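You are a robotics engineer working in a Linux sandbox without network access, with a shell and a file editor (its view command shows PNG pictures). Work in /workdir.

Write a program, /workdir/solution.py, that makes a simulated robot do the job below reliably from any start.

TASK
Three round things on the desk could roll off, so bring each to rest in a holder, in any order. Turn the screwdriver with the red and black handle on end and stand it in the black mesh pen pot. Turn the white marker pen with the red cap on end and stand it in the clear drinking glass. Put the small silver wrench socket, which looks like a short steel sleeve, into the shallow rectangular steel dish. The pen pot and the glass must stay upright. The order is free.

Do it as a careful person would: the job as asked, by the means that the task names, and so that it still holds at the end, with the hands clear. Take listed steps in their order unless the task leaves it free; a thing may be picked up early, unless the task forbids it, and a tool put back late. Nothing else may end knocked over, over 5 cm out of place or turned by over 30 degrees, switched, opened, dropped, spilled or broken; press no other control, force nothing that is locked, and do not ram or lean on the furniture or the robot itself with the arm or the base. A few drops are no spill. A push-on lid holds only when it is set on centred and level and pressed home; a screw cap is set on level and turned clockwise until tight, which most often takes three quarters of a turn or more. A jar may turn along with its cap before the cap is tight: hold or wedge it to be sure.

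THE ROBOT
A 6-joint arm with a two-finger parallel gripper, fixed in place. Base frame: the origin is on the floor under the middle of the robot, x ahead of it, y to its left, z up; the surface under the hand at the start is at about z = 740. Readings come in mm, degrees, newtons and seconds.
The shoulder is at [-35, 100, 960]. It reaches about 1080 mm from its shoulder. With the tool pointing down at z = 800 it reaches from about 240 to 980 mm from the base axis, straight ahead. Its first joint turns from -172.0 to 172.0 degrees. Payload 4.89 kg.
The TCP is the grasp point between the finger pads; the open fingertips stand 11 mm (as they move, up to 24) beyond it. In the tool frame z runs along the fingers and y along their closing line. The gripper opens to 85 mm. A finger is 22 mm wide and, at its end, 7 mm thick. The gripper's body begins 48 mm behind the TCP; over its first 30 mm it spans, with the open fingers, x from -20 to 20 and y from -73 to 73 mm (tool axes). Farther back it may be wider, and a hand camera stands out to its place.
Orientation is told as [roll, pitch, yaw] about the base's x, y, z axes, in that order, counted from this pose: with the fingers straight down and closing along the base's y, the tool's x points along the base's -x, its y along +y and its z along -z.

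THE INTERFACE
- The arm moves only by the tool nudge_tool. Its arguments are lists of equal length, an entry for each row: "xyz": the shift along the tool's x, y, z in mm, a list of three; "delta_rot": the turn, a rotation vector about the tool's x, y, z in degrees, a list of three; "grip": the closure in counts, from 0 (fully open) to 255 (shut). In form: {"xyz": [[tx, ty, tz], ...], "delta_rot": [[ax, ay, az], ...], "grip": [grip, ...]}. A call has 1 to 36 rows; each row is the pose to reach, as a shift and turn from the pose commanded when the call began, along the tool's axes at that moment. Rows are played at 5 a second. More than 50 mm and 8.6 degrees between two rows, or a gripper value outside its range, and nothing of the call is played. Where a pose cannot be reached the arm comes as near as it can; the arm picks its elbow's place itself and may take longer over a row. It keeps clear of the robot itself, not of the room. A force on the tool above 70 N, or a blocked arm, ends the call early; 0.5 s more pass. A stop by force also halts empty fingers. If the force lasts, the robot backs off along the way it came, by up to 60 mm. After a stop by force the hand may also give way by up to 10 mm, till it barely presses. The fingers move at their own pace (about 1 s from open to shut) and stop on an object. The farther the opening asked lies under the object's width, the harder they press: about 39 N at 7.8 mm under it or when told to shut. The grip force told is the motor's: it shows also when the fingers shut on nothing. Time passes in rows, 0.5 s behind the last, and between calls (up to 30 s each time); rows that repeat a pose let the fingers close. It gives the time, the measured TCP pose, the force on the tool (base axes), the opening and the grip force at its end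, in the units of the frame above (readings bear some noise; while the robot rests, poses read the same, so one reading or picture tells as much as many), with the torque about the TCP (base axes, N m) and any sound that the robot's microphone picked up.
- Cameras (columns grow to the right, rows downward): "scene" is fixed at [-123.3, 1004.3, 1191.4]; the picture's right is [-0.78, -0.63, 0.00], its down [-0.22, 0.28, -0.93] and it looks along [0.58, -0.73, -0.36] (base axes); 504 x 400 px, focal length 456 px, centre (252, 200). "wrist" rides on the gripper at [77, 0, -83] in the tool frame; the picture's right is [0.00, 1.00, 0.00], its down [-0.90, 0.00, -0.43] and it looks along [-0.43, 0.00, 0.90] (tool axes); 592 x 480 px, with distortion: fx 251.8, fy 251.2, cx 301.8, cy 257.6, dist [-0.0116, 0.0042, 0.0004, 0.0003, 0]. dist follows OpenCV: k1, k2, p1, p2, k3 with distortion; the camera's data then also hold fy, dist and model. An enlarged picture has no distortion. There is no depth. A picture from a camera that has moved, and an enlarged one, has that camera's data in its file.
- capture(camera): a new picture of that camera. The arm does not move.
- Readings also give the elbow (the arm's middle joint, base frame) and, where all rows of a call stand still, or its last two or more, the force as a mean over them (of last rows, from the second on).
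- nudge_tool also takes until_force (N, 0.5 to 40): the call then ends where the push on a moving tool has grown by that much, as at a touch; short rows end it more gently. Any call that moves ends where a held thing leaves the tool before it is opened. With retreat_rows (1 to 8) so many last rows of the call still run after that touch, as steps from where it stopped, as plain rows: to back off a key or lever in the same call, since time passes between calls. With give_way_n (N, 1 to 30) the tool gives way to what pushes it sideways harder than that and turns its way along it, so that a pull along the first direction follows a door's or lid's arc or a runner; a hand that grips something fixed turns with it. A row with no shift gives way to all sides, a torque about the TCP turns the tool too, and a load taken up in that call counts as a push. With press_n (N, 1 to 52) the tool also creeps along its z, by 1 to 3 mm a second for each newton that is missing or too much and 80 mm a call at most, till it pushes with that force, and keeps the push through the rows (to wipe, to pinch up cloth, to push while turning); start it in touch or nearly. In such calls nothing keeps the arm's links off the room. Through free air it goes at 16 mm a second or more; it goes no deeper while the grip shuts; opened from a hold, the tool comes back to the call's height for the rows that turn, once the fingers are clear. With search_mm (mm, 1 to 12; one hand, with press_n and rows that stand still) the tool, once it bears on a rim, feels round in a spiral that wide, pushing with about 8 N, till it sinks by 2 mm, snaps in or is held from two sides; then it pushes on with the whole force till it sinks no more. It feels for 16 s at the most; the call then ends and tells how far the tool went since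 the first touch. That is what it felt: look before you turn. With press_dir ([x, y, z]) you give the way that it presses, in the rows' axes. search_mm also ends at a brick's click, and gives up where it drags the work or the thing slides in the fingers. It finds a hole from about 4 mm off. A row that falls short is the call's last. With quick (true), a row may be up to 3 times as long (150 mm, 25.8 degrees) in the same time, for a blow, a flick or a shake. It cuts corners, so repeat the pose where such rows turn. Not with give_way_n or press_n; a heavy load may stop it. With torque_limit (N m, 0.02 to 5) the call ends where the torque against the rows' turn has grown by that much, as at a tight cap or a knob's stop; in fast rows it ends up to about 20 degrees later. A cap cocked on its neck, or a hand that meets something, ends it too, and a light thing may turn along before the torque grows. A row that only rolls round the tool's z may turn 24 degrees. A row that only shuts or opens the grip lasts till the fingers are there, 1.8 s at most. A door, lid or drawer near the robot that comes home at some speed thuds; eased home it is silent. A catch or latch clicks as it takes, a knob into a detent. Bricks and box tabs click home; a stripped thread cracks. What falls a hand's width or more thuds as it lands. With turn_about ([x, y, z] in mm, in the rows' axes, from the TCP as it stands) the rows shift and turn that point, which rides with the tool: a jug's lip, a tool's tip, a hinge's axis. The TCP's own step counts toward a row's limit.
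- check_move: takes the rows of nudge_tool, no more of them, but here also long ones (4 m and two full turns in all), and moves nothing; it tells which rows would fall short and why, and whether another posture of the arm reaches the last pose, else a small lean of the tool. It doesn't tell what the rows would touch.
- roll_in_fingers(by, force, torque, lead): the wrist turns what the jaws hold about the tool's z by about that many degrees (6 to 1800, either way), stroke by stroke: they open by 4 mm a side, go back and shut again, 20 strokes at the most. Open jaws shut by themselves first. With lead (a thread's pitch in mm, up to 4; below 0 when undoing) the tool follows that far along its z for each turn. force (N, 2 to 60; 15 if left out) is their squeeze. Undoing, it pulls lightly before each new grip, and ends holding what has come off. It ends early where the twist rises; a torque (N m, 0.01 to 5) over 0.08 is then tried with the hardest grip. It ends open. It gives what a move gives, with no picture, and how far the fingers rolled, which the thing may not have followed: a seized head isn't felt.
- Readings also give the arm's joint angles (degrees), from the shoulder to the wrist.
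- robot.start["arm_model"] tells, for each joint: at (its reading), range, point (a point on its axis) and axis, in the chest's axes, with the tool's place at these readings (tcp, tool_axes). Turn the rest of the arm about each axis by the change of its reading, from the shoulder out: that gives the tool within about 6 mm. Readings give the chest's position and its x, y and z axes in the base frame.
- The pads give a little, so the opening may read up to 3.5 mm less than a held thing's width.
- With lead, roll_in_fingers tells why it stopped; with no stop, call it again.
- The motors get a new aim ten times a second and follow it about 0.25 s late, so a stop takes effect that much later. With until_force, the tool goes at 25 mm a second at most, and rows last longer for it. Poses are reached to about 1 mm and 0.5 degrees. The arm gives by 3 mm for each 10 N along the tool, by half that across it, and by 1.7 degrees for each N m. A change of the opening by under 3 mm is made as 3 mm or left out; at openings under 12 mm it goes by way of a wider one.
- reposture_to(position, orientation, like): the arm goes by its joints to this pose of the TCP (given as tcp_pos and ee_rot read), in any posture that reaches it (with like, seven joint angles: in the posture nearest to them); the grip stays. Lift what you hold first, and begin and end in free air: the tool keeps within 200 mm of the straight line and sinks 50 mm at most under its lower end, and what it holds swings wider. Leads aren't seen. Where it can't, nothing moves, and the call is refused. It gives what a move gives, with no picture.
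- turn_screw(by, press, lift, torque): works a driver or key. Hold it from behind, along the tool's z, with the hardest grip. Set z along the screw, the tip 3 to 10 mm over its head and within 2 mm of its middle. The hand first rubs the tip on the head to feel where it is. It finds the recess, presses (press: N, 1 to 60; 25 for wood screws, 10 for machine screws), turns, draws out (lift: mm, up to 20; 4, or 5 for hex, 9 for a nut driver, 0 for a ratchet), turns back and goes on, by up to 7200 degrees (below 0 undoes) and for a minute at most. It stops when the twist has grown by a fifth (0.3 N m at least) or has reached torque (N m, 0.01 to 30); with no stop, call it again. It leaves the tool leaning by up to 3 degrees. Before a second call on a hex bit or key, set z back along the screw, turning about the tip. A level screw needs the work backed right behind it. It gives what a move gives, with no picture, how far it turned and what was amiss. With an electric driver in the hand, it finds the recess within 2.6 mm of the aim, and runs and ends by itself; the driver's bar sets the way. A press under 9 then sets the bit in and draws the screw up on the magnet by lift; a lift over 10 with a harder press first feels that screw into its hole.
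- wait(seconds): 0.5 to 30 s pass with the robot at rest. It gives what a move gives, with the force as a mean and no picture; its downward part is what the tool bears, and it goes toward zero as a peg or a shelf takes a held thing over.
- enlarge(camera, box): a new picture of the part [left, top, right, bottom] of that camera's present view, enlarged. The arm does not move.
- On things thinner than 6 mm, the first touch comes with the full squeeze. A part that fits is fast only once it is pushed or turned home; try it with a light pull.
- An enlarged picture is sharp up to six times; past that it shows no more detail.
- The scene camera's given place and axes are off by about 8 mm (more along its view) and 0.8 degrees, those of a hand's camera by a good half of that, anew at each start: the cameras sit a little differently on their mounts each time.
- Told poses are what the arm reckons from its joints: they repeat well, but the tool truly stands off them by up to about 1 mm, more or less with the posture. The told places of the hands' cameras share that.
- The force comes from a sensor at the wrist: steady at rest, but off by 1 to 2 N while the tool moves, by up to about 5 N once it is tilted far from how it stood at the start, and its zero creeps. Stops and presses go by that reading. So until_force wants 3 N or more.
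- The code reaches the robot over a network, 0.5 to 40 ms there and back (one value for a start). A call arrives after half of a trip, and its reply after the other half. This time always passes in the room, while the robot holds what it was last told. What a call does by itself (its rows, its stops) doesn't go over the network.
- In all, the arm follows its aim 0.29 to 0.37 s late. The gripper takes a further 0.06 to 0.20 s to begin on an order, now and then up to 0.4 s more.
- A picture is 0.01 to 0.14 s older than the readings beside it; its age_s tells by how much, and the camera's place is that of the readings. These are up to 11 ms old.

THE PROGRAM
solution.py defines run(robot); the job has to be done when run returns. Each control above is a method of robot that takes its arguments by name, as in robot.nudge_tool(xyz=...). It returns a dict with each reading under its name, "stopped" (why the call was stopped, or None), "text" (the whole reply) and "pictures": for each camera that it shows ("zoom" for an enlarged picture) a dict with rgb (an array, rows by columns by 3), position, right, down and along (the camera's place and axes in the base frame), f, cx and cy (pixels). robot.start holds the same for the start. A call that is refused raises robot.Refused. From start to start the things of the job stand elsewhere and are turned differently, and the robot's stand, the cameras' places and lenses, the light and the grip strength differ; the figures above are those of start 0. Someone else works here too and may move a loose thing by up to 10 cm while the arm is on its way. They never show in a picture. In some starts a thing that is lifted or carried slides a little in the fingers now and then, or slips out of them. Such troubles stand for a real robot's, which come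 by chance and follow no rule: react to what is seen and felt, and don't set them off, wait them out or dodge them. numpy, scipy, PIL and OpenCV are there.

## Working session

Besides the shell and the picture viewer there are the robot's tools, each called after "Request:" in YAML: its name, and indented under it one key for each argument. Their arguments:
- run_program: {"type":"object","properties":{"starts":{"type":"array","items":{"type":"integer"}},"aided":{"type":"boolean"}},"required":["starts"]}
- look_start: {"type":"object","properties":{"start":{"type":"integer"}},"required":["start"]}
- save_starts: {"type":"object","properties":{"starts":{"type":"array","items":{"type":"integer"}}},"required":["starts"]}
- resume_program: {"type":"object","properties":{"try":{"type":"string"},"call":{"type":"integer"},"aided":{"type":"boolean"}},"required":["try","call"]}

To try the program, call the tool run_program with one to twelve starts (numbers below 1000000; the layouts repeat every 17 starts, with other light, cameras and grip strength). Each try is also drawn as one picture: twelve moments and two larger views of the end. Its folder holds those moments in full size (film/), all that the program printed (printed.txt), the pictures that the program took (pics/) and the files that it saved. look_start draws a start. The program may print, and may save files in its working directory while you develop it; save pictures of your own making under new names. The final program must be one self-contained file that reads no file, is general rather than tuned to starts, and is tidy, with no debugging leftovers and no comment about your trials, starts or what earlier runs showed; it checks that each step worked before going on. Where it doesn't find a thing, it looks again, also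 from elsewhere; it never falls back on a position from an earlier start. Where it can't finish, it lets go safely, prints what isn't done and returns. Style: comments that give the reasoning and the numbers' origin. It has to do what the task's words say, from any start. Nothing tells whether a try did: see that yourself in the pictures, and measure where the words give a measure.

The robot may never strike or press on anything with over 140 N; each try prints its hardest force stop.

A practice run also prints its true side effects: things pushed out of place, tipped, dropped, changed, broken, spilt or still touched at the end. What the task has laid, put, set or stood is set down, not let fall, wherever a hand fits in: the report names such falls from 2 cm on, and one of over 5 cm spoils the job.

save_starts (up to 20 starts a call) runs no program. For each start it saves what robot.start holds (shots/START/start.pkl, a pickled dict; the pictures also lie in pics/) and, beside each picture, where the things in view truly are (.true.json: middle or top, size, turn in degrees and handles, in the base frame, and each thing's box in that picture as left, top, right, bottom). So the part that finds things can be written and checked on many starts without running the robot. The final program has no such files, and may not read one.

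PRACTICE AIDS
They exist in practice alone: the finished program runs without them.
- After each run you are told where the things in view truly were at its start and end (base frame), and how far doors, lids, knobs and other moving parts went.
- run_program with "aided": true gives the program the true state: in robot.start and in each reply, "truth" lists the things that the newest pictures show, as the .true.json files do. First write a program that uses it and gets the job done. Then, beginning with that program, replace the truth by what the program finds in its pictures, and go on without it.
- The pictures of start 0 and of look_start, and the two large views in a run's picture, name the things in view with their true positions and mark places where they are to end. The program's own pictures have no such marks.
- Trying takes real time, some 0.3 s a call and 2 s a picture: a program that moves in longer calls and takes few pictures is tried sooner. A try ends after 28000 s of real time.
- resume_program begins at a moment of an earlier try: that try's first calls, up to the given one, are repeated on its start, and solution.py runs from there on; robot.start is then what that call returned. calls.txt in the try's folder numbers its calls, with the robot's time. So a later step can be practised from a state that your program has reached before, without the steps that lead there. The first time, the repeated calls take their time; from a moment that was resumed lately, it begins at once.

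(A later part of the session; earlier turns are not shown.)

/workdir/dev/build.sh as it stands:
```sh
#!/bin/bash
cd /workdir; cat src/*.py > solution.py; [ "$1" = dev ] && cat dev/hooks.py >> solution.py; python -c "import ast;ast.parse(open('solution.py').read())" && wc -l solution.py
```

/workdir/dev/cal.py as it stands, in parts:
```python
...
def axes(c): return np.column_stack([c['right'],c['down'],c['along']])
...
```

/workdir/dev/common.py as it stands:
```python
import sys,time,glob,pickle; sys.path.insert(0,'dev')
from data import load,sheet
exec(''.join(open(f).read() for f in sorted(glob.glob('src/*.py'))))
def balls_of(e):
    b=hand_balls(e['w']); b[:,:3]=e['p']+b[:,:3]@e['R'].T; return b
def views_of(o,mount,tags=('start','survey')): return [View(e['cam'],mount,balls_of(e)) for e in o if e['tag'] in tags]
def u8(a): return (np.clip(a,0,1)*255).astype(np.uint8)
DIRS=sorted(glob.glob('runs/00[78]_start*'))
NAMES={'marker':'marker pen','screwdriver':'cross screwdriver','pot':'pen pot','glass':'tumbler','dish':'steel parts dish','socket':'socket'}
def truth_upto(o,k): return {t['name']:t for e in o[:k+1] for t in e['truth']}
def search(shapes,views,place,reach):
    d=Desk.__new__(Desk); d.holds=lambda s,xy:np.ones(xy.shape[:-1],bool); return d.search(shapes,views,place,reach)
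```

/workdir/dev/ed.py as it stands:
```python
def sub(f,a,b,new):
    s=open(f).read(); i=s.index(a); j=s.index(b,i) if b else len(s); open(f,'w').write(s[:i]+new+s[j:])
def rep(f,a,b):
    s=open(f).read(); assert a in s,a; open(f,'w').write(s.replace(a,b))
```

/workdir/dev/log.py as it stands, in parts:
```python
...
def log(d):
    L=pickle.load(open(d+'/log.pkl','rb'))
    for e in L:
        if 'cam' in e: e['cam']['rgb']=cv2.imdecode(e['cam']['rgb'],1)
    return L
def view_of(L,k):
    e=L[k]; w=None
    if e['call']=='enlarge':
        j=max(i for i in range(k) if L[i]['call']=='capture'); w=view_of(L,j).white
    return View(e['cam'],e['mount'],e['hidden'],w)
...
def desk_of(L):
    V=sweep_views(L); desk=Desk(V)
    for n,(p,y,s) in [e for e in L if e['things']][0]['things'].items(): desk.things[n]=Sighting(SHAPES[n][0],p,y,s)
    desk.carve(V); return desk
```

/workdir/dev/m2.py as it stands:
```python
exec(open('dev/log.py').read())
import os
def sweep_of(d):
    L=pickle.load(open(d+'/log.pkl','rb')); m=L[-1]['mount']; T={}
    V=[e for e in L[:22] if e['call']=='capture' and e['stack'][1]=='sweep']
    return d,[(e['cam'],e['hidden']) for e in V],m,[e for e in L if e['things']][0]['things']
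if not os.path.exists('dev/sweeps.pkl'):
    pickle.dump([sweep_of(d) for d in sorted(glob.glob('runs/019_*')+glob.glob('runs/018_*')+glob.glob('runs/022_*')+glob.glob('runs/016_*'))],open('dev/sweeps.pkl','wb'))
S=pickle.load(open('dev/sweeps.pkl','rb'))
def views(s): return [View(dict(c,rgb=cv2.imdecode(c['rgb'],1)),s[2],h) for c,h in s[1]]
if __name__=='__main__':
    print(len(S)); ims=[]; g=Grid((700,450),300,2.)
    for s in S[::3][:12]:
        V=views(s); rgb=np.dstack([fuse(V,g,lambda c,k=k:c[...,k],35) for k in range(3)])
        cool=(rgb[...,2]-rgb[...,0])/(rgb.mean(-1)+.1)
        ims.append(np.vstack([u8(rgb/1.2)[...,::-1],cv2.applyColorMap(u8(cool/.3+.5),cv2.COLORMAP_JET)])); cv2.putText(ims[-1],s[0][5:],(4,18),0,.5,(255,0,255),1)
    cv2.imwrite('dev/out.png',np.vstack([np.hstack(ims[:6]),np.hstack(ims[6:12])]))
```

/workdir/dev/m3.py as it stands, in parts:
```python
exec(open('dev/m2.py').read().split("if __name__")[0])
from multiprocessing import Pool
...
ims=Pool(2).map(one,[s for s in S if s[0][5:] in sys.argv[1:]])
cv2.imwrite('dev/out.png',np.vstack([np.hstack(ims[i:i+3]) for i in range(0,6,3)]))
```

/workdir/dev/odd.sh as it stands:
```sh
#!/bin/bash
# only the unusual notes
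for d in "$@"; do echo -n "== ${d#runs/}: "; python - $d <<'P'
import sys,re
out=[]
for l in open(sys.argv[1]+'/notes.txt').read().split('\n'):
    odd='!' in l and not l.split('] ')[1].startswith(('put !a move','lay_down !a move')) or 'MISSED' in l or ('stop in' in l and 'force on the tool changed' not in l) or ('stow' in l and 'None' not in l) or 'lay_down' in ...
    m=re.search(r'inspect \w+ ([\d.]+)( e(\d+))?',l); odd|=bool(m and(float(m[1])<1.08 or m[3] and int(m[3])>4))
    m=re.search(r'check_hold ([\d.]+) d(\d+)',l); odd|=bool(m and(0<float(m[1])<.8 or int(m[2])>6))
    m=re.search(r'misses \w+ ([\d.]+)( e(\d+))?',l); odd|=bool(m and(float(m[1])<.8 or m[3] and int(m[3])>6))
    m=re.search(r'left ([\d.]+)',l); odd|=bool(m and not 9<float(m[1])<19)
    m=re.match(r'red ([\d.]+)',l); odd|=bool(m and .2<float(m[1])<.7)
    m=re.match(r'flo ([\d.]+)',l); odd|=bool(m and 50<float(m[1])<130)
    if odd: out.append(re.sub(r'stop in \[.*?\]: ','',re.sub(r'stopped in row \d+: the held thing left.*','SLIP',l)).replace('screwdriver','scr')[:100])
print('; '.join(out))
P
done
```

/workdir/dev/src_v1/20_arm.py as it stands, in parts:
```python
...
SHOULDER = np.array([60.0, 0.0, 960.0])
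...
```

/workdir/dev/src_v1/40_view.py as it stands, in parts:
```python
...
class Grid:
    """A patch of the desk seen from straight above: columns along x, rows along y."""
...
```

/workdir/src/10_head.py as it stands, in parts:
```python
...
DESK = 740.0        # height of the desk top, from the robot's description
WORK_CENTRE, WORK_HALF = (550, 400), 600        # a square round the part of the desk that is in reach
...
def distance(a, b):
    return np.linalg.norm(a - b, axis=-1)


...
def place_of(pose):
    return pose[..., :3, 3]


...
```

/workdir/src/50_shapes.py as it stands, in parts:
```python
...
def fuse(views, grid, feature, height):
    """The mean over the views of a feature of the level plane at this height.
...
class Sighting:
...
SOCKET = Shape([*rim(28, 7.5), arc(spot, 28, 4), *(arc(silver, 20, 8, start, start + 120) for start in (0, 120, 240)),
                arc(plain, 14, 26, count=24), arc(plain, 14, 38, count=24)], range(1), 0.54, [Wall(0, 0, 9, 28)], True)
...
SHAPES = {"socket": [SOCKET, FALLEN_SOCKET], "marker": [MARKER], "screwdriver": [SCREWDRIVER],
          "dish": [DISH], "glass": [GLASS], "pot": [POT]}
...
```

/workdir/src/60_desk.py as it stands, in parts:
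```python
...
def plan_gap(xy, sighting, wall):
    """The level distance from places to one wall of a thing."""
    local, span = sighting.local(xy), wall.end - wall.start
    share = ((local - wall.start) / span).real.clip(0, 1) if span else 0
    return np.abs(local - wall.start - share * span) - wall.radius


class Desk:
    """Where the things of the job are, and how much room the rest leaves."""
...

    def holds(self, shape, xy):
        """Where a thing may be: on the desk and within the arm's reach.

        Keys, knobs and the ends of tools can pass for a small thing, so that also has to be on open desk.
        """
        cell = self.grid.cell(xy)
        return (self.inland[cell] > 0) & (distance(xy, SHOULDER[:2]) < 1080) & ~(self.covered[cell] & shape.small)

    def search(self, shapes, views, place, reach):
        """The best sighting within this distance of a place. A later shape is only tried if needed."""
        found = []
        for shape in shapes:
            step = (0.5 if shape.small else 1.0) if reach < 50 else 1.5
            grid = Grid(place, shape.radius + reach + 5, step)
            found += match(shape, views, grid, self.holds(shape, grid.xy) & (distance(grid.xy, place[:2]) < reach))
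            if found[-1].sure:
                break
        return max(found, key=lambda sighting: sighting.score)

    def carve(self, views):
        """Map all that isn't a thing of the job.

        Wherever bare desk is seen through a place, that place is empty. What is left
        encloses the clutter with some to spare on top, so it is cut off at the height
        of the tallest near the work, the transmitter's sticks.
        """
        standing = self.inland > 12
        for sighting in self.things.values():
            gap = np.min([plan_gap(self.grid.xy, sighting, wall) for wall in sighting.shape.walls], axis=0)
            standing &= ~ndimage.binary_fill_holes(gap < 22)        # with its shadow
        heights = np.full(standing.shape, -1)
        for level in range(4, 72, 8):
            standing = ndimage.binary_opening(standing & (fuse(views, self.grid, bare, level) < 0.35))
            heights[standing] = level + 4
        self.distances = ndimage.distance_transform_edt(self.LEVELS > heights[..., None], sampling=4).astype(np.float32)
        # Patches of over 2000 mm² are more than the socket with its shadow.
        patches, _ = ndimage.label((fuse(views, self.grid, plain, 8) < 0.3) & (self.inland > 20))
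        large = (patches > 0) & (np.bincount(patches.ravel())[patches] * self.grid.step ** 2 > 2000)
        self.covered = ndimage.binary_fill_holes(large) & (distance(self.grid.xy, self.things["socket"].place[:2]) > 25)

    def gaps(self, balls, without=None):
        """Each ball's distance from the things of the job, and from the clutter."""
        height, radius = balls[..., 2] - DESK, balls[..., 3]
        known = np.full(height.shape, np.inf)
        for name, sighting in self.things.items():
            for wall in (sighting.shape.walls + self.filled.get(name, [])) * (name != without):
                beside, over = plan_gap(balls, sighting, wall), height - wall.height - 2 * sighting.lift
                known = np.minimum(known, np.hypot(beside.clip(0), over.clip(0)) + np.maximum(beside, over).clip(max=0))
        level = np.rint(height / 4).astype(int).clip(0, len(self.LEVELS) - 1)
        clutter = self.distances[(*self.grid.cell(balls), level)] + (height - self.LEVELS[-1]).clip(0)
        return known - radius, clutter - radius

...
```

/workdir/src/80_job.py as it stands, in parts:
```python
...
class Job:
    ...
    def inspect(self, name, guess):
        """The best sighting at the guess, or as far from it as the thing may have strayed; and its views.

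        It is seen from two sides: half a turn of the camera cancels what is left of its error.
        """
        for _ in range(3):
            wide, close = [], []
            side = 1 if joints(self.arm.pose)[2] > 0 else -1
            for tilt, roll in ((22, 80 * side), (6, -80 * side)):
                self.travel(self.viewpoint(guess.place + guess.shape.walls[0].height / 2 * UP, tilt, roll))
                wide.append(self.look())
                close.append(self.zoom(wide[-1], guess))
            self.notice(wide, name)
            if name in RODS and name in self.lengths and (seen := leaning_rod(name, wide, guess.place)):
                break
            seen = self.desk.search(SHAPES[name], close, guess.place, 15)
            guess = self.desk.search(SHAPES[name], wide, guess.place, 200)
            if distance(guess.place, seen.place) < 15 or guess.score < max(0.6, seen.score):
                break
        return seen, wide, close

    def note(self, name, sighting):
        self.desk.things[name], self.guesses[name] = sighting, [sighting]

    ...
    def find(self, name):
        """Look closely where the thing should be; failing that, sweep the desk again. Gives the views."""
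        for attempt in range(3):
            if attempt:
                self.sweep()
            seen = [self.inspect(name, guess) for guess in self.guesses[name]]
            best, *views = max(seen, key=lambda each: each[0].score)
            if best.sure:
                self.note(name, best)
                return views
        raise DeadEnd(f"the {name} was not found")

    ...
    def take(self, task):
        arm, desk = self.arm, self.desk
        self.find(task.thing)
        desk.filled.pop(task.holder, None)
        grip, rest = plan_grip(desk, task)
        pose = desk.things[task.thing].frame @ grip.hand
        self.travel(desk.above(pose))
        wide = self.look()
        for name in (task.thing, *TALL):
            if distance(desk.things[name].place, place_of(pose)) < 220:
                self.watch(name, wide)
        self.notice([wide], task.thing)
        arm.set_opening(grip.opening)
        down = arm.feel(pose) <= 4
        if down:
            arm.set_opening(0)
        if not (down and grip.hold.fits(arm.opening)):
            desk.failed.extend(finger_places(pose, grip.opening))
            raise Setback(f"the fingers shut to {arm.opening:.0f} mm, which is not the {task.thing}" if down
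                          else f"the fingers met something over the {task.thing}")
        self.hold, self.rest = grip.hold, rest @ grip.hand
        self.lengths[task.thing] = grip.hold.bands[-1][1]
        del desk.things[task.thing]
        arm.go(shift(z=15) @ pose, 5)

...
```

Request:
run_program:
  starts: [0,1,3,7]
  aided: true

```text
start 0: the program ran to its end; ended at 1014 s after 570 calls; force stops 0; side effects: none; picture: runs/024_start0/film.png
truly, at the start (base frame, mm): cross screwdriver middle [842.0, 315.0, 755.0], turned -23.0 degrees; pen pot middle [553.0, 386.0, 789.0], turned -15.0 degrees; marker pen middle [298.0, 610.0, 749.0], turned 143.0 degrees; tumbler middle [470.0, 472.0, 786.0], turned -144.0 degrees; socket middle [794.0, 193.0, 754.0], turned -18.0 degrees; steel parts dish middle [964.0, 168.0, 750.0], turned -150.0 degrees; kitchen scale tare button middle [597.0, 646.0, 759.0], slid to -0.0 (shut 0.0, open 2.0)
truly, at the end (base frame, mm): cross screwdriver middle [557.0, 379.0, 845.0], turned -41.0 degrees; pen pot middle [553.0, 386.0, 789.0], turned -15.0 degrees; marker pen middle [473.0, 459.0, 813.0], turned 99.0 degrees; tumbler middle [470.0, 472.0, 786.0], turned -144.0 degrees; socket middle [965.0, 166.0, 757.0], turned 28.0 degrees; steel parts dish middle [964.0, 168.0, 750.0], turned -150.0 degrees; kitchen scale tare button middle [597.0, 646.0, 759.0], slid to -0.0 (shut 0.0, open 2.0); transmitter power switch middle [769.0, 564.0, 790.0], slid to 0.0 (shut 0.0, open 10.0); throttle stick middle [757.0, 612.0, 806.0], turned to -26.0 degrees (shut -26.0, open 26.0); radio transmitter middle [802.0, 589.0, 768.0], turned -45.0 degrees; elevator stick middle [834.0, 555.0, 810.0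], turned to 0.0 degrees (shut 0.0, open 26.0); rudder gimbal middle [767.0, 622.0, 777.0], turned to 0.0 degrees (shut 0.0, open 26.0); aileron gimbal middle [834.0, 555.0, 777.0], turned to 0.0 degrees (shut 0.0, open 26.0)
truly, parts that move: kitchen scale tare button slides from 0 (shut) to 2 (open) mm: -0 at the start, -0 to -0 on the way, -0 at the end; elevator stick turns from 0 (shut) to 26 (open) degrees: 0 at the start, 0 to 0 on the way, 0 at the end; throttle stick turns from -26 (shut) to 26 (open) degrees: -26 at the start, -26 to -26 on the way, -26 at the end; aileron gimbal turns from 0 (shut) to 26 (open) degrees: 0 at the start, 0 to 0 on the way, 0 at the end; rudder gimbal turns from 0 (shut) to 26 (open) degrees: 0 at the start, 0 to 0 on the way, 0 at the end; checker step key slides from 0 (shut) to 2 (open) mm: -0 at the start, -0 to -0 on the way, -0 at the end; transmitter power switch slides from 0 (shut) to 10 (open) mm: 0 at the start, 0 to 0 on the way, 0 at the end; motor hold switch turns from -18 (shut) to 18 (open) degrees: 18 at the start, 18 to 18 on the way, 18 at the end

start 1: the program ran to its end; ended at 1607 s after 911 calls; force stops 0; side effects: socket on the floor; picture: runs/024_start1/film.png
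truly, at the start (base frame, mm): cross screwdriver middle [902.0, 250.0, 755.0], turned -49.0 degrees; pen pot middle [569.0, 333.0, 789.0], turned 21.0 degrees; marker pen middle [419.0, 628.0, 749.0], turned 64.0 degrees; tumbler middle [482.0, 491.0, 786.0], turned 48.0 degrees; socket middle [651.0, 488.0, 754.0], turned -116.0 degrees; steel parts dish middle [857.0, 143.0, 750.0], turned -12.0 degrees
truly, at the end (base frame, mm): cross screwdriver middle [569.0, 362.0, 844.0], turned 84.0 degrees; pen pot middle [569.0, 333.0, 789.0], turned 21.0 degrees; marker pen middle [482.0, 479.0, 813.0], turned 103.0 degrees; tumbler middle [482.0, 491.0, 786.0], turned 48.0 degrees; steel parts dish middle [857.0, 142.0, 750.0], turned -12.0 degrees; transmitter power switch middle [769.0, 564.0, 790.0], slid to 0.0 (shut 0.0, open 10.0); throttle stick middle [757.0, 612.0, 806.0], turned to -26.0 degrees (shut -26.0, open 26.0); elevator stick middle [834.0, 555.0, 810.0], turned to 0.0 degrees (shut 0.0, open 26.0); radio transmitter middle [802.0, 589.0, 768.0], turned -45.0 degrees; kitchen scale tare button middle [597.0, 646.0, 759.0], slid to -0.0 (shut 0.0, open 2.0); aileron gimbal middle [834.0, 555.0, 777.0], turned to 0.0 degrees (shut 0.0, open 26.0); checker step key middle [919.0, 371.0, 759.0], slid to -0.0 (shut 0.0, open 2.0)
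truly, parts that move: transmitter power switch slides from 0 (shut) to 10 (open) mm: 0 at the start, 0 to 0 on the way, 0 at the end; elevator stick turns from 0 (shut) to 26 (open) degrees: 0 at the start, 0 to 0 on the way, 0 at the end; throttle stick turns from -26 (shut) to 26 (open) degrees: -26 at the start, -26 to -26 on the way, -26 at the end; aileron gimbal turns from 0 (shut) to 26 (open) degrees: 0 at the start, 0 to 0 on the way, 0 at the end; rudder gimbal turns from 0 (shut) to 26 (open) degrees: 0 at the start, 0 to 0 on the way, 0 at the end; checker step key slides from 0 (shut) to 2 (open) mm: -0 at the start, -0 to -0 on the way, -0 at the end; kitchen scale tare button slides from 0 (shut) to 2 (open) mm: -0 at the start, -0 to -0 on the way, -0 at the end; motor hold switch turns from -18 (shut) to 18 (open) degrees: 18 at the start, 18 to 18 on the way, 18 at the end
Not done: the socket is not in the dish (the socket was not found).

start 3: the program ran to its end; ended at 1084 s after 609 calls; force stops 0; side effects: none; picture: runs/024_start3/film.png
truly, at the start (base frame, mm): cross screwdriver middle [557.0, 283.0, 755.0], turned -136.0 degrees; pen pot middle [514.0, 419.0, 789.0], turned -56.0 degrees; marker pen middle [252.0, 645.0, 749.0], turned 104.0 degrees; tumbler middle [394.0, 578.0, 786.0], turned -10.0 degrees; socket middle [387.0, 328.0, 754.0], turned 40.0 degrees; steel parts dish middle [761.0, 95.0, 750.0], turned 145.0 degrees
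truly, at the end (base frame, mm): cross screwdriver middle [516.0, 414.0, 845.0], turned -59.0 degrees; pen pot middle [514.0, 419.0, 789.0], turned -56.0 degrees; marker pen middle [389.0, 601.0, 817.0], turned 91.0 degrees; tumbler middle [389.0, 580.0, 786.0], turned -9.0 degrees; socket middle [760.0, 93.0, 751.0], turned -141.0 degrees; steel parts dish middle [760.0, 94.0, 750.0], turned 145.0 degrees; kitchen scale tare button middle [526.0, 576.0, 759.0], slid to -0.0 (shut 0.0, open 2.0); throttle stick middle [687.0, 541.0, 806.0], turned to -26.0 degrees (shut -26.0, open 26.0); transmitter power switch middle [698.0, 493.0, 790.0], slid to 0.0 (shut 0.0, open 10.0); rudder gimbal middle [697.0, 551.0, 777.0], turned to 0.0 degrees (shut 0.0, open 26.0); radio transmitter middle [731.0, 519.0, 768.0], turned -45.0 degrees; elevator stick middle [763.0, 484.0, 810.0], turned to 0.0 degrees (shut 0.0, open 26.0); kitchen scale middle [548.0, 675.0, 749.0], turned -45.0 degrees; aileron gimbal middle [763.0, 484.0, 777.0], turned to 0.0 degrees (shut 0.0, open 26.0); motor hold switch middle [809.0, 504.0, 804.0], turned to 18.0 degrees (shut -18.0, open 18.0); steel box latch middle [717.0, 689.0, 817.0], turned to -0.0 degrees (shut 0.0, open 110.0)
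truly, parts that move: checker step key slides from 0 (shut) to 2 (open) mm: -0 at the start, -0 to -0 on the way, -0 at the end; elevator stick turns from 0 (shut) to 26 (open) degrees: 0 at the start, 0 to 0 on the way, 0 at the end; transmitter power switch slides from 0 (shut) to 10 (open) mm: 0 at the start, 0 to 0 on the way, 0 at the end; aileron gimbal turns from 0 (shut) to 26 (open) degrees: 0 at the start, 0 to 0 on the way, 0 at the end; throttle stick turns from -26 (shut) to 26 (open) degrees: -26 at the start, -26 to -26 on the way, -26 at the end; rudder gimbal turns from 0 (shut) to 26 (open) degrees: 0 at the start, 0 to 0 on the way, 0 at the end; kitchen scale tare button slides from 0 (shut) to 2 (open) mm: -0 at the start, -0 to -0 on the way, -0 at the end; motor hold switch turns from -18 (shut) to 18 (open) degrees: 18 at the start, 18 to 18 on the way, 18 at the end

start 7: the program ran to its end; ended at 491 s after 287 calls; force stops 0; side effects: none; picture: runs/024_start7/film.png
truly, at the start (base frame, mm): cross screwdriver middle [886.0, 178.0, 755.0], turned 46.0 degrees; pen pot middle [619.0, 427.0, 789.0], turned 57.0 degrees; marker pen middle [399.0, 549.0, 749.0], turned 127.0 degrees; tumbler middle [528.0, 579.0, 786.0], turned 0.0 degrees; socket middle [575.0, 503.0, 754.0], turned 146.0 degrees; steel parts dish middle [761.0, 347.0, 750.0], turned 93.0 degrees
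truly, at the end (base frame, mm): cross screwdriver middle [613.0, 419.0, 845.0], turned -119.0 degrees; pen pot middle [619.0, 427.0, 789.0], turned 57.0 degrees; marker pen middle [539.0, 587.0, 811.0], turned -156.0 degrees; tumbler middle [528.0, 579.0, 786.0], turned 0.0 degrees; socket middle [791.0, 307.0, 751.0], turned 16.0 degrees; steel parts dish middle [762.0, 347.0, 750.0], turned 93.0 degrees; transmitter power switch middle [768.0, 564.0, 790.0], slid to 0.0 (shut 0.0, open 10.0); throttle stick middle [757.0, 612.0, 806.0], turned to -26.0 degrees (shut -26.0, open 26.0); kitchen scale tare button middle [597.0, 647.0, 759.0], slid to -0.0 (shut 0.0, open 2.0); elevator stick middle [833.0, 555.0, 810.0], turned to 0.0 degrees (shut 0.0, open 26.0); radio transmitter middle [801.0, 590.0, 768.0], turned -45.0 degrees; rudder gimbal middle [767.0, 622.0, 777.0], turned to 0.0 degrees (shut 0.0, open 26.0); aileron gimbal middle [833.0, 555.0, 777.0], turned to 0.0 degrees (shut 0.0, open 26.0); motor hold switch middle [880.0, 575.0, 804.0], turned to 18.0 degrees (shut -18.0, open 18.0); kitchen scale middle [618.0, 746.0, 749.0], turned -45.0 degrees; cell checker middle [912.0, 403.0, 749.0], turned -45.0 degrees
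truly, parts that move: elevator stick turns from 0 (shut) to 26 (open) degrees: 0 at the start, 0 to 0 on the way, 0 at the end; throttle stick turns from -26 (shut) to 26 (open) degrees: -26 at the start, -26 to -26 on the way, -26 at the end; aileron gimbal turns from 0 (shut) to 26 (open) degrees: 0 at the start, 0 to 0 on the way, 0 at the end; rudder gimbal turns from 0 (shut) to 26 (open) degrees: 0 at the start, 0 to 0 on the way, 0 at the end; checker step key slides from 0 (shut) to 2 (open) mm: -0 at the start, -0 to -0 on the way, -0 at the end; kitchen scale tare button slides from 0 (shut) to 2 (open) mm: -0 at the start, -0 to -0 on the way, -0 at the end; transmitter power switch slides from 0 (shut) to 10 (open) mm: 0 at the start, 0 to 0 on the way, 0 at the end; motor hold switch turns from -18 (shut) to 18 (open) degrees: 18 at the start, 18 to 18 on the way, 18 at the end
```

```bash
cd /workdir; dev/odd.sh runs/024_* | sed 's/; \[[0-9]*\] put !drop//g; s/the fingers met something over the/BUMP/g'
```

```text
== 024_start0: [45] !DROP socket top=False h=13 g=-2; [79] !DROP socket top=False h=13 g=-2; [95] inspect socket 0.89 e1; [127] inspect socket 0.70 e493; [154] inspect socket 0.21 e235; [172] inspect socket 0.96 e2; [178] inspect socket 0.64 e462; [184] inspect socket 0.79 e6; [202] inspect socket 0.68 e467; [220] inspect socket 0.69 e493; [220] take !the socket was not found; [220] stow the socket was not found; [246] !DROP marker top=True h=68 g=-4; [275] !DROP marker top=False h=3 g=-1; [300] check_hold !the marker slid in the fingers; [300] put !the marker slid in the fingers; [340] SLIP; [340] take !a move ended early (SLIP; [368] !DROP scr top=False h=3 g=-1; [396] !DROP scr top=False h=8 g=3; [422] lay_down ; [422] put !the scr could not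 be held so that it goes into the pot; [477] inspect socket 0.29 e240; [483] inspect socket 0.33 e312; [495] inspect socket 0.86 e454; [513] inspect socket 0.76 e515; [531] inspect socket 0.69 e493
== 024_start1: [42] SLIP; [58] inspect socket 0.56 e5; [100] !DROP socket top=False h=23 g=0; [116] inspect socket 0.75 e5; [152] SLIP; [183] SLIP; [219] SLIP; [241] inspect socket 0.81 e734; [279] inspect socket 0.73 e958; [297] inspect socket 0.68 e1005; [309] inspect socket 0.79 e960; [348] inspect socket 0.35 e1079; [354] inspect socket 0.75 e961; [372] inspect socket 0.26 e1094; [390] inspect socket 0.43 e906; [402] inspect socket 0.73 e678; [402] take !the socket was not found; [402] stow the socket was not found; [424] SLIP; [453] !DROP marker top=False h=13 g=-1; [478] check_hold !the marker slid in the fingers; [478] put !the marker slid in the fingers; [524] !DROP scr top=False h=3 g=5; [553] !DROP scr top=True h=73 g=-17; [569] inspect scr 1.06 e1; [571] take !the scr was not where it had been; [583] inspect scr 1.06 e1; [591] check_hold !the scr slid in the fingers; [591] put !the scr slid in the fingers; [637] inspect socket 0.52 e1047; [643] inspect socket 0.78 e964; [655] inspect socket 0.64 e955; [673] inspect socket 0.61 e695; [691] inspect socket 0.47 e718; [729] inspect socket 0.37 e1078; [747] inspect socket 0.66 e1006; [759] inspect socket 0.64 e950; [765] inspect socket 0.74 e699; [783] inspect socket 0.57 e951; [801] inspect socket 0.66 e690; [839] inspect socket 0.67 e955; [857] inspect socket 0.71 e1048; [863] inspect socket 0.80 e963; [881] inspect socket 0.73 e951; [899] inspect socket 0.26 e1095; [899] take !the socket was not found; [899] stow the socket was not found
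== 024_start3: [45] !DROP socket top=False h=18 g=0; [74] !DROP socket top=False h=68 g=-0; [102] inspect socket 0.36 e61; [135] inspect socket 0.55 e270; [147] inspect socket 0.59 e912; [178] inspect socket 0.70 e284; [196] inspect socket 0.72 e279; [198] take !the socket was not where it had been; [222] inspect socket 0.85 e10; [260] inspect socket 0.40 e430; [278] inspect socket 0.91 e327; [308] inspect socket 0.51 e387; [314] inspect socket 0.94 e327; [363] SLIP; [397] !DROP marker top=False h=3 g=0; [467] !DROP scr top=False h=18 g=-1; [496] !DROP scr top=True h=23 g=-16; [514] take !the scr was not where it had been; [533] SLIP; [549] inspect scr 1.04 e0; [551] take !the scr was not where it had been; [563] inspect scr 1.07 e1
== 024_start7: [42] SLIP; [77] !DROP marker top=False h=3 g=3; [101] SLIP; [101] take !a move ended early (SLIP; [130] !DROP marker top=False h=93 g=6; [158] check_hold !the marker slid in the fingers; [158] put !the marker slid in the fingers; [199] SLIP; [223] SLIP; flo 71.0
```

```bash
cd /workdir; cat > dev/tmp1.py <<'E'
exec(open('dev/log.py').read())
ims=[]
for d,ns in (('0',(95,172,184,495,513)),('1',(58,116,241,309,863)),('3',(102,196,222,278,314))):
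    L=log('runs/024_start'+d)
    for n in ns:
        k=max(i for i in range(n) if L[i]['call']=='enlarge'); im=cv2.resize(L[k]['cam']['rgb'],(330,330)); cv2.putText(im,f'{d}:{n}',(4,18),0,.6,(255,0,255),2); ims.append(im)
    if d=='1':
        for e in L[36:222]:
            s=e['reading'].get('stopped')
            if s and 'left' in s: print(e['n'],np.round(place_of(L[e['n']-2]['pose'])),np.round(e['reading']['tcp_pos']),s[:60],[ (x['truth']['socket'] or {}).get('centre') for x in L[e['n']+8:e['n']+25:8]])
cv2.imwrite('dev/out.png',np.vstack([np.hstack(ims[i:i+5]) for i in range(0,15,5)])[...,::-1])
E
python dev/tmp1.py
```

```text
42 [651. 489. 772.] [597. 532. 807.] stopped in row 5: the held thing left the tool; the commande [[588.0, 504.0, 748.0], [588.0, 504.0, 748.0], [588.0, 504.0, 748.0]]
152 [400. 666. 766.] [498. 608. 803.] stopped in row 6: the held thing left the tool; the commande [[442.0, 581.0, 748.0], [442.0, 581.0, 748.0], [442.0, 581.0, 748.0]]
183 [443. 581. 766.] [502. 610. 831.] stopped in row 6: the held thing left the tool; the commande [[337.0, 660.0, 749.0], [337.0, 660.0, 749.0], [337.0, 660.0, 749.0]]
219 [338. 662. 765.] [386. 636. 830.] stopped in row 4: the held thing left the tool; the commande [[-162.0, 769.0, 8.0], [-162.0, 769.0, 8.0], [-162.0, 769.0, 8.0]]
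```

View /workdir/dev/out.png

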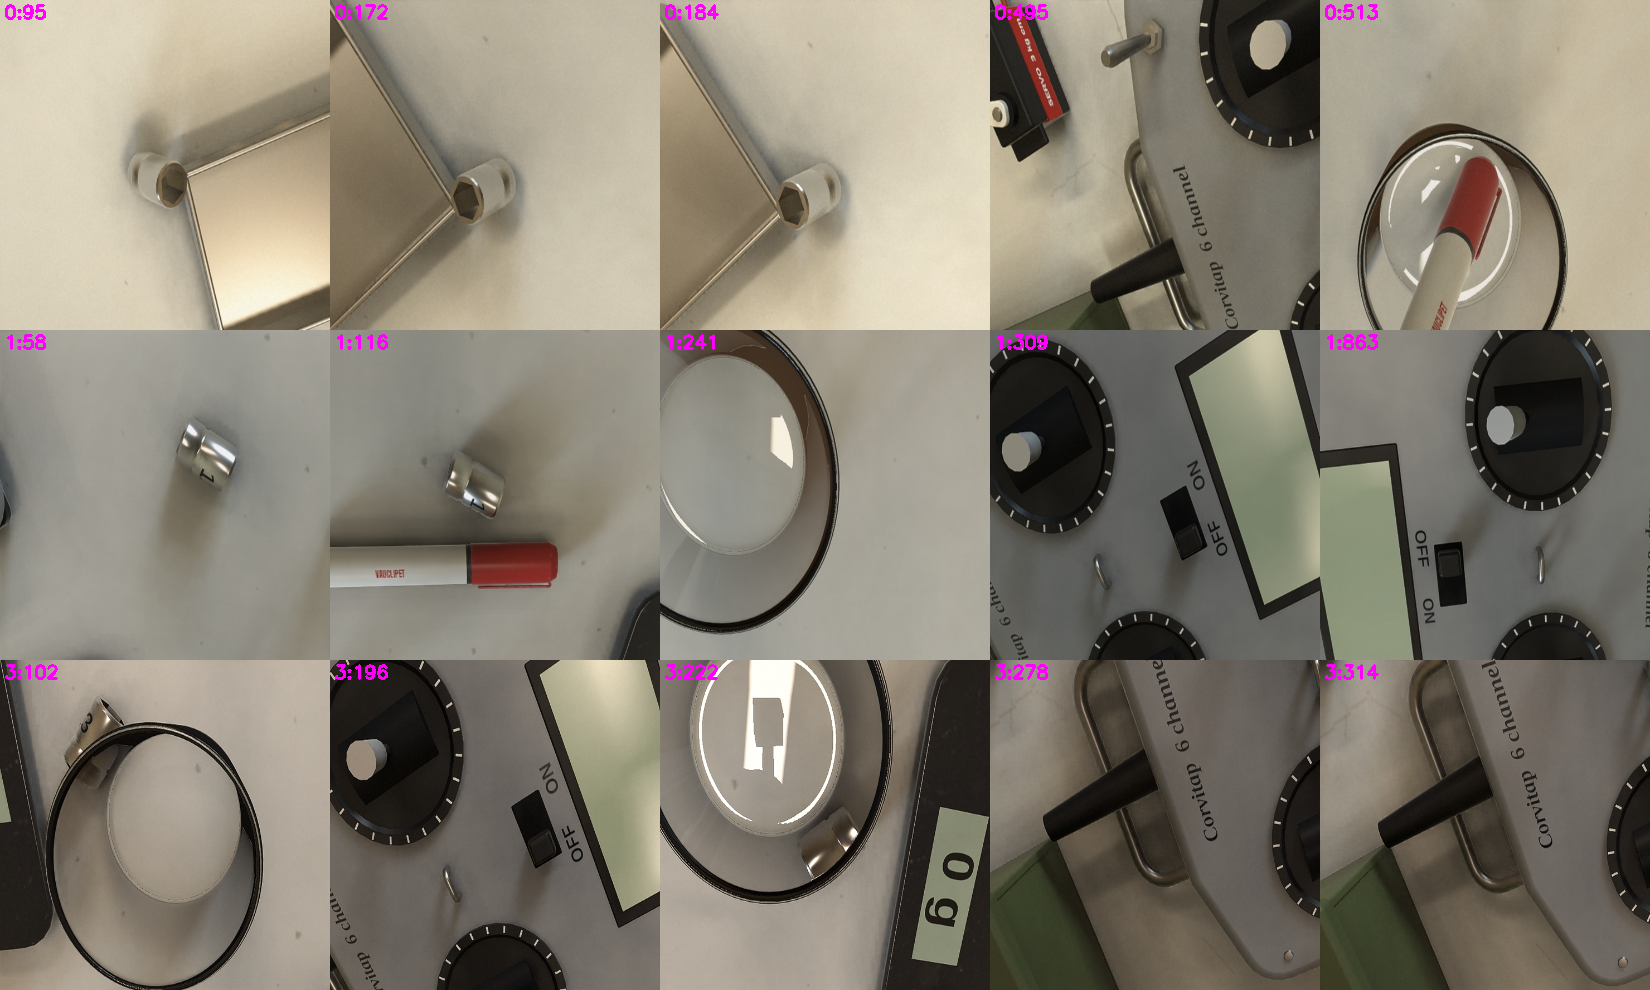

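```bash
cd /workdir; python - <<'E'
exec(open('dev/ed.py').read())
f='src/60_desk.py'
sub(f,'    def holds(self','    def search(self','''    def holds(self, shape, xy):
        """Where a thing may be: on the desk and within the arm's reach.

        Knobs, rims and the ends of tools can pass for a small thing, so that also has to be on open desk.
        """
        cell = self.grid.cell(xy)
        allowed = (self.inland[cell] > 0) & (distance(xy, SHOULDER[:2]) < 1080)
        if shape.small:
            others = [(thing, wall) for thing in self.things.values() if not thing.shape.small
                      for wall in thing.shape.walls]
            allowed &= ~self.covered[cell] & np.all([plan_gap(xy, *other) > -4 for other in others], axis=0)
        return allowed

''')
rep(f,'''        self.covered = ndimage.binary_fill_holes(large) & (distance(self.grid.xy, self.things["socket"].place[:2]) > 25)
''','''        self.covered = (ndimage.binary_fill_holes(large | (heights > 0))
                        & (distance(self.grid.xy, self.things["socket"].place[:2]) > 25))
''')
E
cat > dev/e_s3.py <<'E'
exec(open('dev/log.py').read())
from multiprocessing import Pool
def one(d):
    cv2.setNumThreads(1); L=log(d); desk=desk_of(L); out=[]; done=set()
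    ks=[k for k,e in enumerate(L) if e['call']=='enlarge' and 'inspect(socket)' in e['stack']]
    for a,b in zip(ks[0::2],ks[1::2]):
        e=L[b]; t=e['truth']['socket']
        if t is None: continue
        desk.things={n:Sighting(SHAPES[n][0],p,y,s) for n,(p,y,s) in e['things'].items()}
        C=[view_of(L,a),view_of(L,b)]; W=[view_of(L,a-1),view_of(L,b-1)]; v=C[1]
        ray=v.axes@np.r_[(np.array(v.free.shape[::-1])/2-v.centre)/v.focal,1]; c=v.eye+ray*(DESK+14-v.eye[2])/ray[2]; c[2]=DESK
        key=(tuple(np.round(c[:2]/15)),tuple(t['centre']))
        if key in done: continue
        done.add(key); T=np.r_[t['centre'][:2],DESK]
        r=[desk.search([s],C,c,15) for s in SHAPES['socket']]; w=desk.search(SHAPES['socket'],W,c,200)
        out.append(dict(d=d[5:],k=b,off=distance(c,T),z=t['centre'][2],s=[x.score for x in r],e=[distance(x.place,T) for x in r],w=w.score,we=distance(w.place,T),wp=w.place,ok=bool(desk.holds(SOCKET,T[None,:2])[0]),c=c))
    return out
R=sum(Pool(2).map(one,sorted(sum((glob.glob(a) for a in sys.argv[1:]),[]))),[]); pickle.dump(R,open('dev/e_s3.pkl','wb'))
f=lambda r:f"{r['d']}:{r['k']} z{r['z']:.0f} off{r['off']:.0f} s{np.round(r['s'],2)} e{np.round(r['e'])} wide {r['w']:.2f} e{r['we']:.0f} {'' if r['ok'] else 'MASKED'}"
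T=[r for r in R if r['off']<12]; print('true',len(T)); [print(' ',f(r)) for r in sorted(T,key=lambda r:max(r['s']))[:14]]; [print(' M',f(r)) for r in T if not r['ok']]
F=[r for r in R if r['off']>40]; print('false',len(F)); [print(' ',f(r),np.round(r['c'][:2])) for r in sorted(F,key=lambda r:-max(r['s']))[:8]]
print('wide misses'); [print(' ',f(r),np.round(r['wp'][:2])) for r in R if r['off']<150 and r['we']>12]
print('wide false',np.round(sorted([r['w'] for r in R if r['we']>30])[::-1][:12],2))
E
time python dev/e_s3.py 'runs/02[124]_*'
```

```text
true 34
  024_start3:95 z748 off8 s[0.77 0.73] e[7. 4.] wide 0.82 e11 
  024_start0:171 z755 off10 s[0.78 0.51] e[6. 6.] wide 0.86 e5 MASKED
  024_start3:153 z748 off4 s[0.79 0.69] e[11.  6.] wide 0.80 e11 
  024_start0:94 z755 off7 s[0.74 0.89] e[5. 1.] wide 0.87 e9 MASKED
  022_start3:63 z749 off4 s[0.53 1.07] e[6. 2.] wide 1.05 e3 
  022_start6:62 z748 off9 s[0.69 1.14] e[8. 2.] wide 1.11 e1 
  024_start3:31 z754 off6 s[1.17 0.98] e[1. 1.] wide 1.06 e1 
  022_start3:31 z754 off6 s[1.17 0.98] e[1. 1.] wide 1.06 e1 
  022_start1:85 z749 off10 s[0.76 1.18] e[8. 2.] wide 0.87 e2 
  024_start1:142 z748 off8 s[0.78 1.2 ] e[5. 1.] wide 1.08 e2 
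  024_start0:500 z754 off3 s[1.2  0.92] e[2. 6.] wide 1.24 e2 
  024_start1:115 z748 off11 s[0.75 1.2 ] e[5. 1.] wide 1.04 e2 
  022_start1:52 z754 off6 s[1.21 0.93] e[1. 4.] wide 1.25 e1 
  024_start1:173 z748 off10 s[0.81 1.23] e[4. 1.] wide 1.25 e3 
 M 024_start0:94 z755 off7 s[0.74 0.89] e[5. 1.] wide 0.87 e9 MASKED
 M 024_start0:171 z755 off10 s[0.78 0.51] e[6. 6.] wide 0.86 e5 MASKED
 M 024_start3:60 z754 off5 s[1.26 0.83] e[2. 3.] wide 1.15 e2 MASKED
false 87
  024_start1:240 z8 off730 s[0.81 0.62] e[734. 728.] wide 0.72 e735 MASKED [521. 512.]
  024_start0:201 z755 off475 s[0.65 0.4 ] e[463. 476.] wide 0.86 e338 MASKED [501. 462.]
  024_start1:690 z8 off697 s[0.36 0.64] e[682. 722.] wide 0.74 e755 MASKED [468. 470.]
  024_start1:764 z8 off696 s[0.57 0.48] e[708. 707.] wide 0.76 e781 MASKED [488. 519.]
  024_start1:401 z8 off671 s[0.53 0.53] e[659. 661.] wide 0.67 e743 MASKED [454. 503.]
  024_start3:307 z748 off397 s[0.37 0.51] e[397. 387.] wide 0.59 e521  [833. 510.]
  024_start0:512 z754 off517 s[0.23 0.44] e[518. 513.] wide 0.83 e361  [467. 496.]
  024_start1:794 z8 off685 s[0.35 0.42] e[677. 692.] wide 0.72 e740 MASKED [458. 478.]
wide misses
wide false [0.99 0.97 0.93 0.92 0.91 0.9  0.88 0.86 0.85 0.85 0.84 0.83]
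real	1m23.362s
user	2m13.065s
sys	0m2.370s
```

```bash
cd /workdir; python - <<'E'
exec(open('dev/ed.py').read())
f='src/60_desk.py'
rep(f,'plan_gap(xy, *other) > -4','plan_gap(xy, *other) > 3')
sub(f,'''        standing = self.inland > 12
''','    def gaps(self','''        apart = self.inland > 12
        for sighting in self.things.values():
            gap = np.min([plan_gap(self.grid.xy, sighting, wall) for wall in sighting.shape.walls], axis=0)
            apart &= ~ndimage.binary_fill_holes(gap < 22)       # with its shadow
        standing, heights = apart, np.full(apart.shape, -1)
        for level in range(4, 72, 8):
            standing = ndimage.binary_opening(standing & (fuse(views, self.grid, bare, level) < 0.35))
            heights[standing] = level + 4
        self.distances = ndimage.distance_transform_edt(self.LEVELS > heights[..., None], sampling=4).astype(np.float32)
        # Patches of over 2000 mm² are more than the socket with its shadow.
        patches, _ = ndimage.label((fuse(views, self.grid, plain, 8) < 0.3) & apart | (heights > 0))
        large = (patches > 0) & (np.bincount(patches.ravel())[patches] * self.grid.step ** 2 > 2000)
        self.covered = ndimage.binary_fill_holes(large)

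''')
f='src/80_job.py'
rep(f,'''            guess = self.desk.search(SHAPES[name], wide, guess.place, 200)
            if distance(guess.place, seen.place) < 15 or guess.score < max(0.6, seen.score):
                break
''','''            tried, guess = seen if seen.sure else guess, self.desk.search(SHAPES[name], wide, guess.place, 200)
            if distance(guess.place, tried.place) < 12 or guess.score < max(0.6, seen.score):
                break
''')
rep(f,'''            if best.sure:
                self.note(name, best)
''','''            # Close against something else, a small thing scores a quarter less; the fingers will tell.
            if best.score >= (0.72 if best.shape.small and (attempt or name in self.lengths) else 1):
                self.note(name, best)
''')
E
time python dev/e_s3.py 'runs/02[124]_*'
cat > dev/tmp1.py <<'E'
exec(open('dev/m2.py').read().split("if __name__")[0])
from multiprocessing import Pool
def one(s):
    cv2.setNumThreads(1); V=views(s); desk=Desk(V)
    for n,(p,y,sc) in s[3].items(): desk.things[n]=Sighting(SHAPES[n][0],p,y,sc)
    desk.carve(V)
    g=Grid(WORK_CENTRE,600,2.5); rgb=np.dstack([fuse(V,g,lambda c,k=k:c[...,k],5) for k in range(3)])
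    im=u8(rgb/1.2)[...,::-1].copy(); m=~desk.holds(SOCKET,g.xy); im[m]=(im[m]*.5+[0,0,127]).astype(np.uint8)
    cv2.putText(im,s[0][5:],(4,18),0,.5,(255,0,255),1); return im[20:440,60:480]
ims=Pool(2).map(one,S[1::5]); cv2.imwrite('dev/out.png',np.vstack([np.hstack(ims[i:i+4]) for i in range(0,8,4)]))
E
python dev/tmp1.py
```

```text
true 34
  024_start3:153 z748 off4 s[0.79 0.69] e[11.  6.] wide 0.80 e11 
  024_start3:95 z748 off8 s[0.79 0.73] e[10.  4.] wide 0.82 e11 
  024_start0:94 z755 off7 s[1.02 0.89] e[8. 1.] wide 1.10 e9 
  024_start0:171 z755 off10 s[1.04 0.96] e[7. 2.] wide 1.02 e8 
  022_start3:63 z749 off4 s[0.53 1.07] e[6. 2.] wide 1.05 e3 
  022_start6:62 z748 off9 s[0.69 1.14] e[8. 2.] wide 1.11 e1 
  024_start3:31 z754 off6 s[1.17 0.98] e[1. 1.] wide 1.06 e1 
  022_start3:31 z754 off6 s[1.17 0.98] e[1. 1.] wide 1.06 e1 
  022_start1:85 z749 off10 s[0.76 1.18] e[8. 2.] wide 0.87 e2 
  024_start1:142 z748 off8 s[0.78 1.2 ] e[5. 1.] wide 1.08 e2 
  024_start0:500 z754 off3 s[1.2  0.92] e[2. 6.] wide 1.24 e2 
  024_start1:115 z748 off11 s[0.75 1.2 ] e[5. 1.] wide 1.04 e2 
  022_start1:52 z754 off6 s[1.21 0.93] e[1. 4.] wide 1.25 e1 
  024_start1:173 z748 off10 s[0.81 1.23] e[4. 1.] wide 1.25 e3 
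false 87
  024_start0:201 z755 off475 s[0.65 0.39] e[463. 463.] wide 0.86 e338  [501. 462.]
  024_start1:240 z8 off730 s[0.55 0.62] e[733. 728.] wide 0.68 e729 MASKED [521. 512.]
  022_start4:57 z749 off103 s[0.45 0.54] e[113. 120.] wide 1.17 e4  [723. 124.]
  022_start3:90 z749 off71 s[0.53 0.52] e[69. 65.] wide 1.08 e1  [726. 134.]
  024_start1:401 z8 off671 s[0.39 0.53] e[659. 660.] wide 0.80 e575 MASKED [454. 503.]
  024_start0:165 z755 off103 s[0.52 0.46] e[102.  93.] wide 1.18 e8  [952. 100.]
  024_start3:307 z748 off397 s[0.37 0.51] e[397. 387.] wide 0.59 e521  [833. 510.]
  022_start1:79 z749 off113 s[0.51 0.39] e[103. 108.] wide 0.88 e3  [823. 184.]
wide misses
wide false [0.99 0.97 0.97 0.97 0.96 0.93 0.92 0.91 0.91 0.9  0.88 0.86]
real	1m24.110s
user	2m13.783s
sys	0m2.440s
```

View /workdir/dev/out.png

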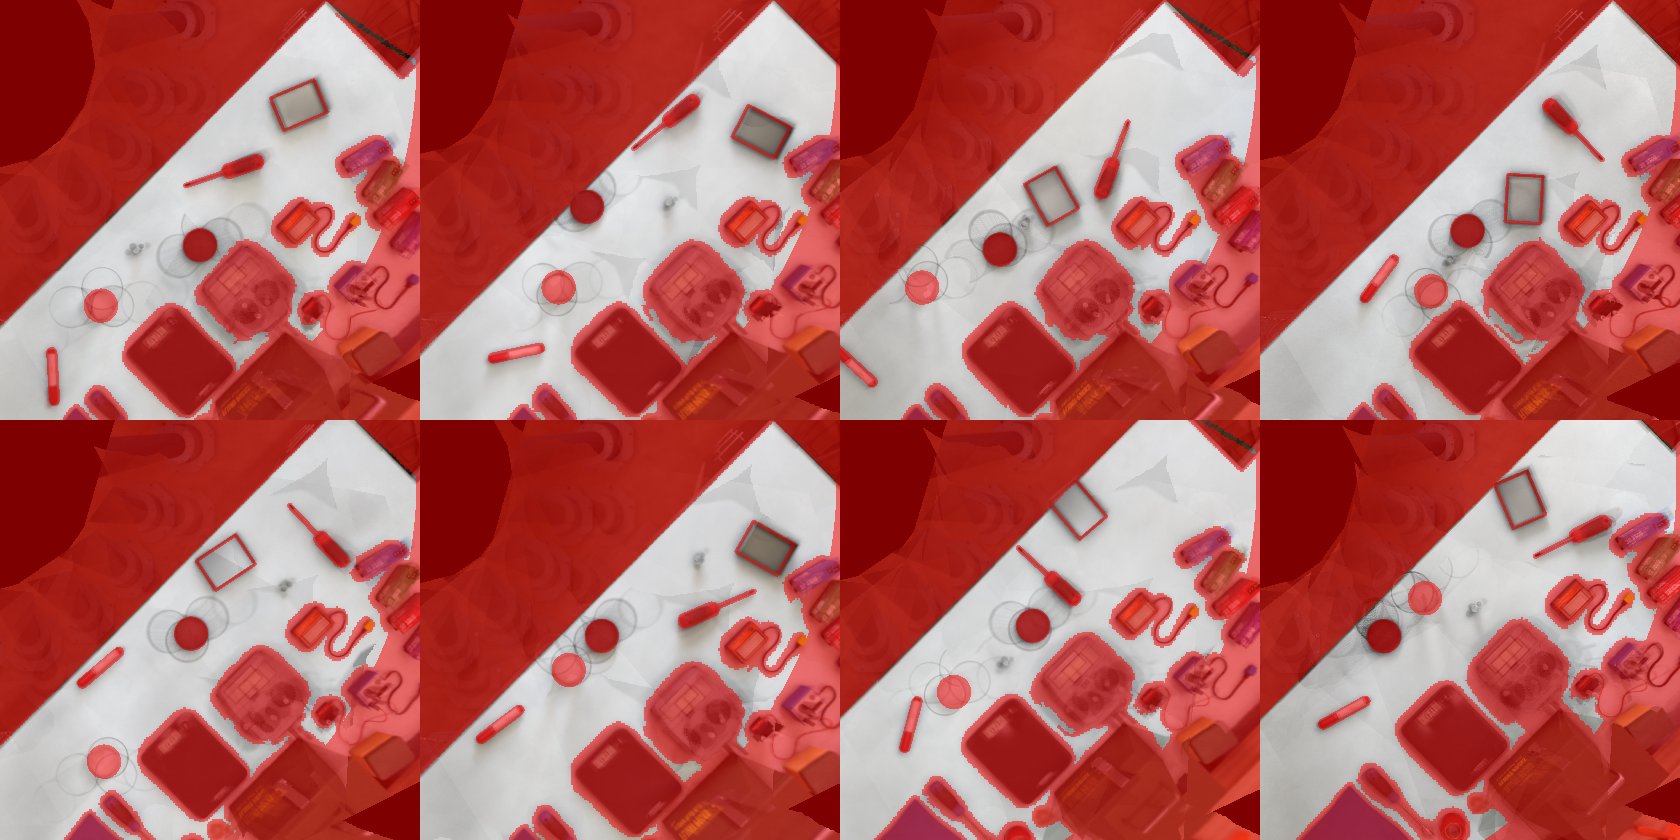

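```bash
cd /workdir; dev/build.sh dev; cat dev/hard.py >> solution.py
```

```text
1556 solution.py
```

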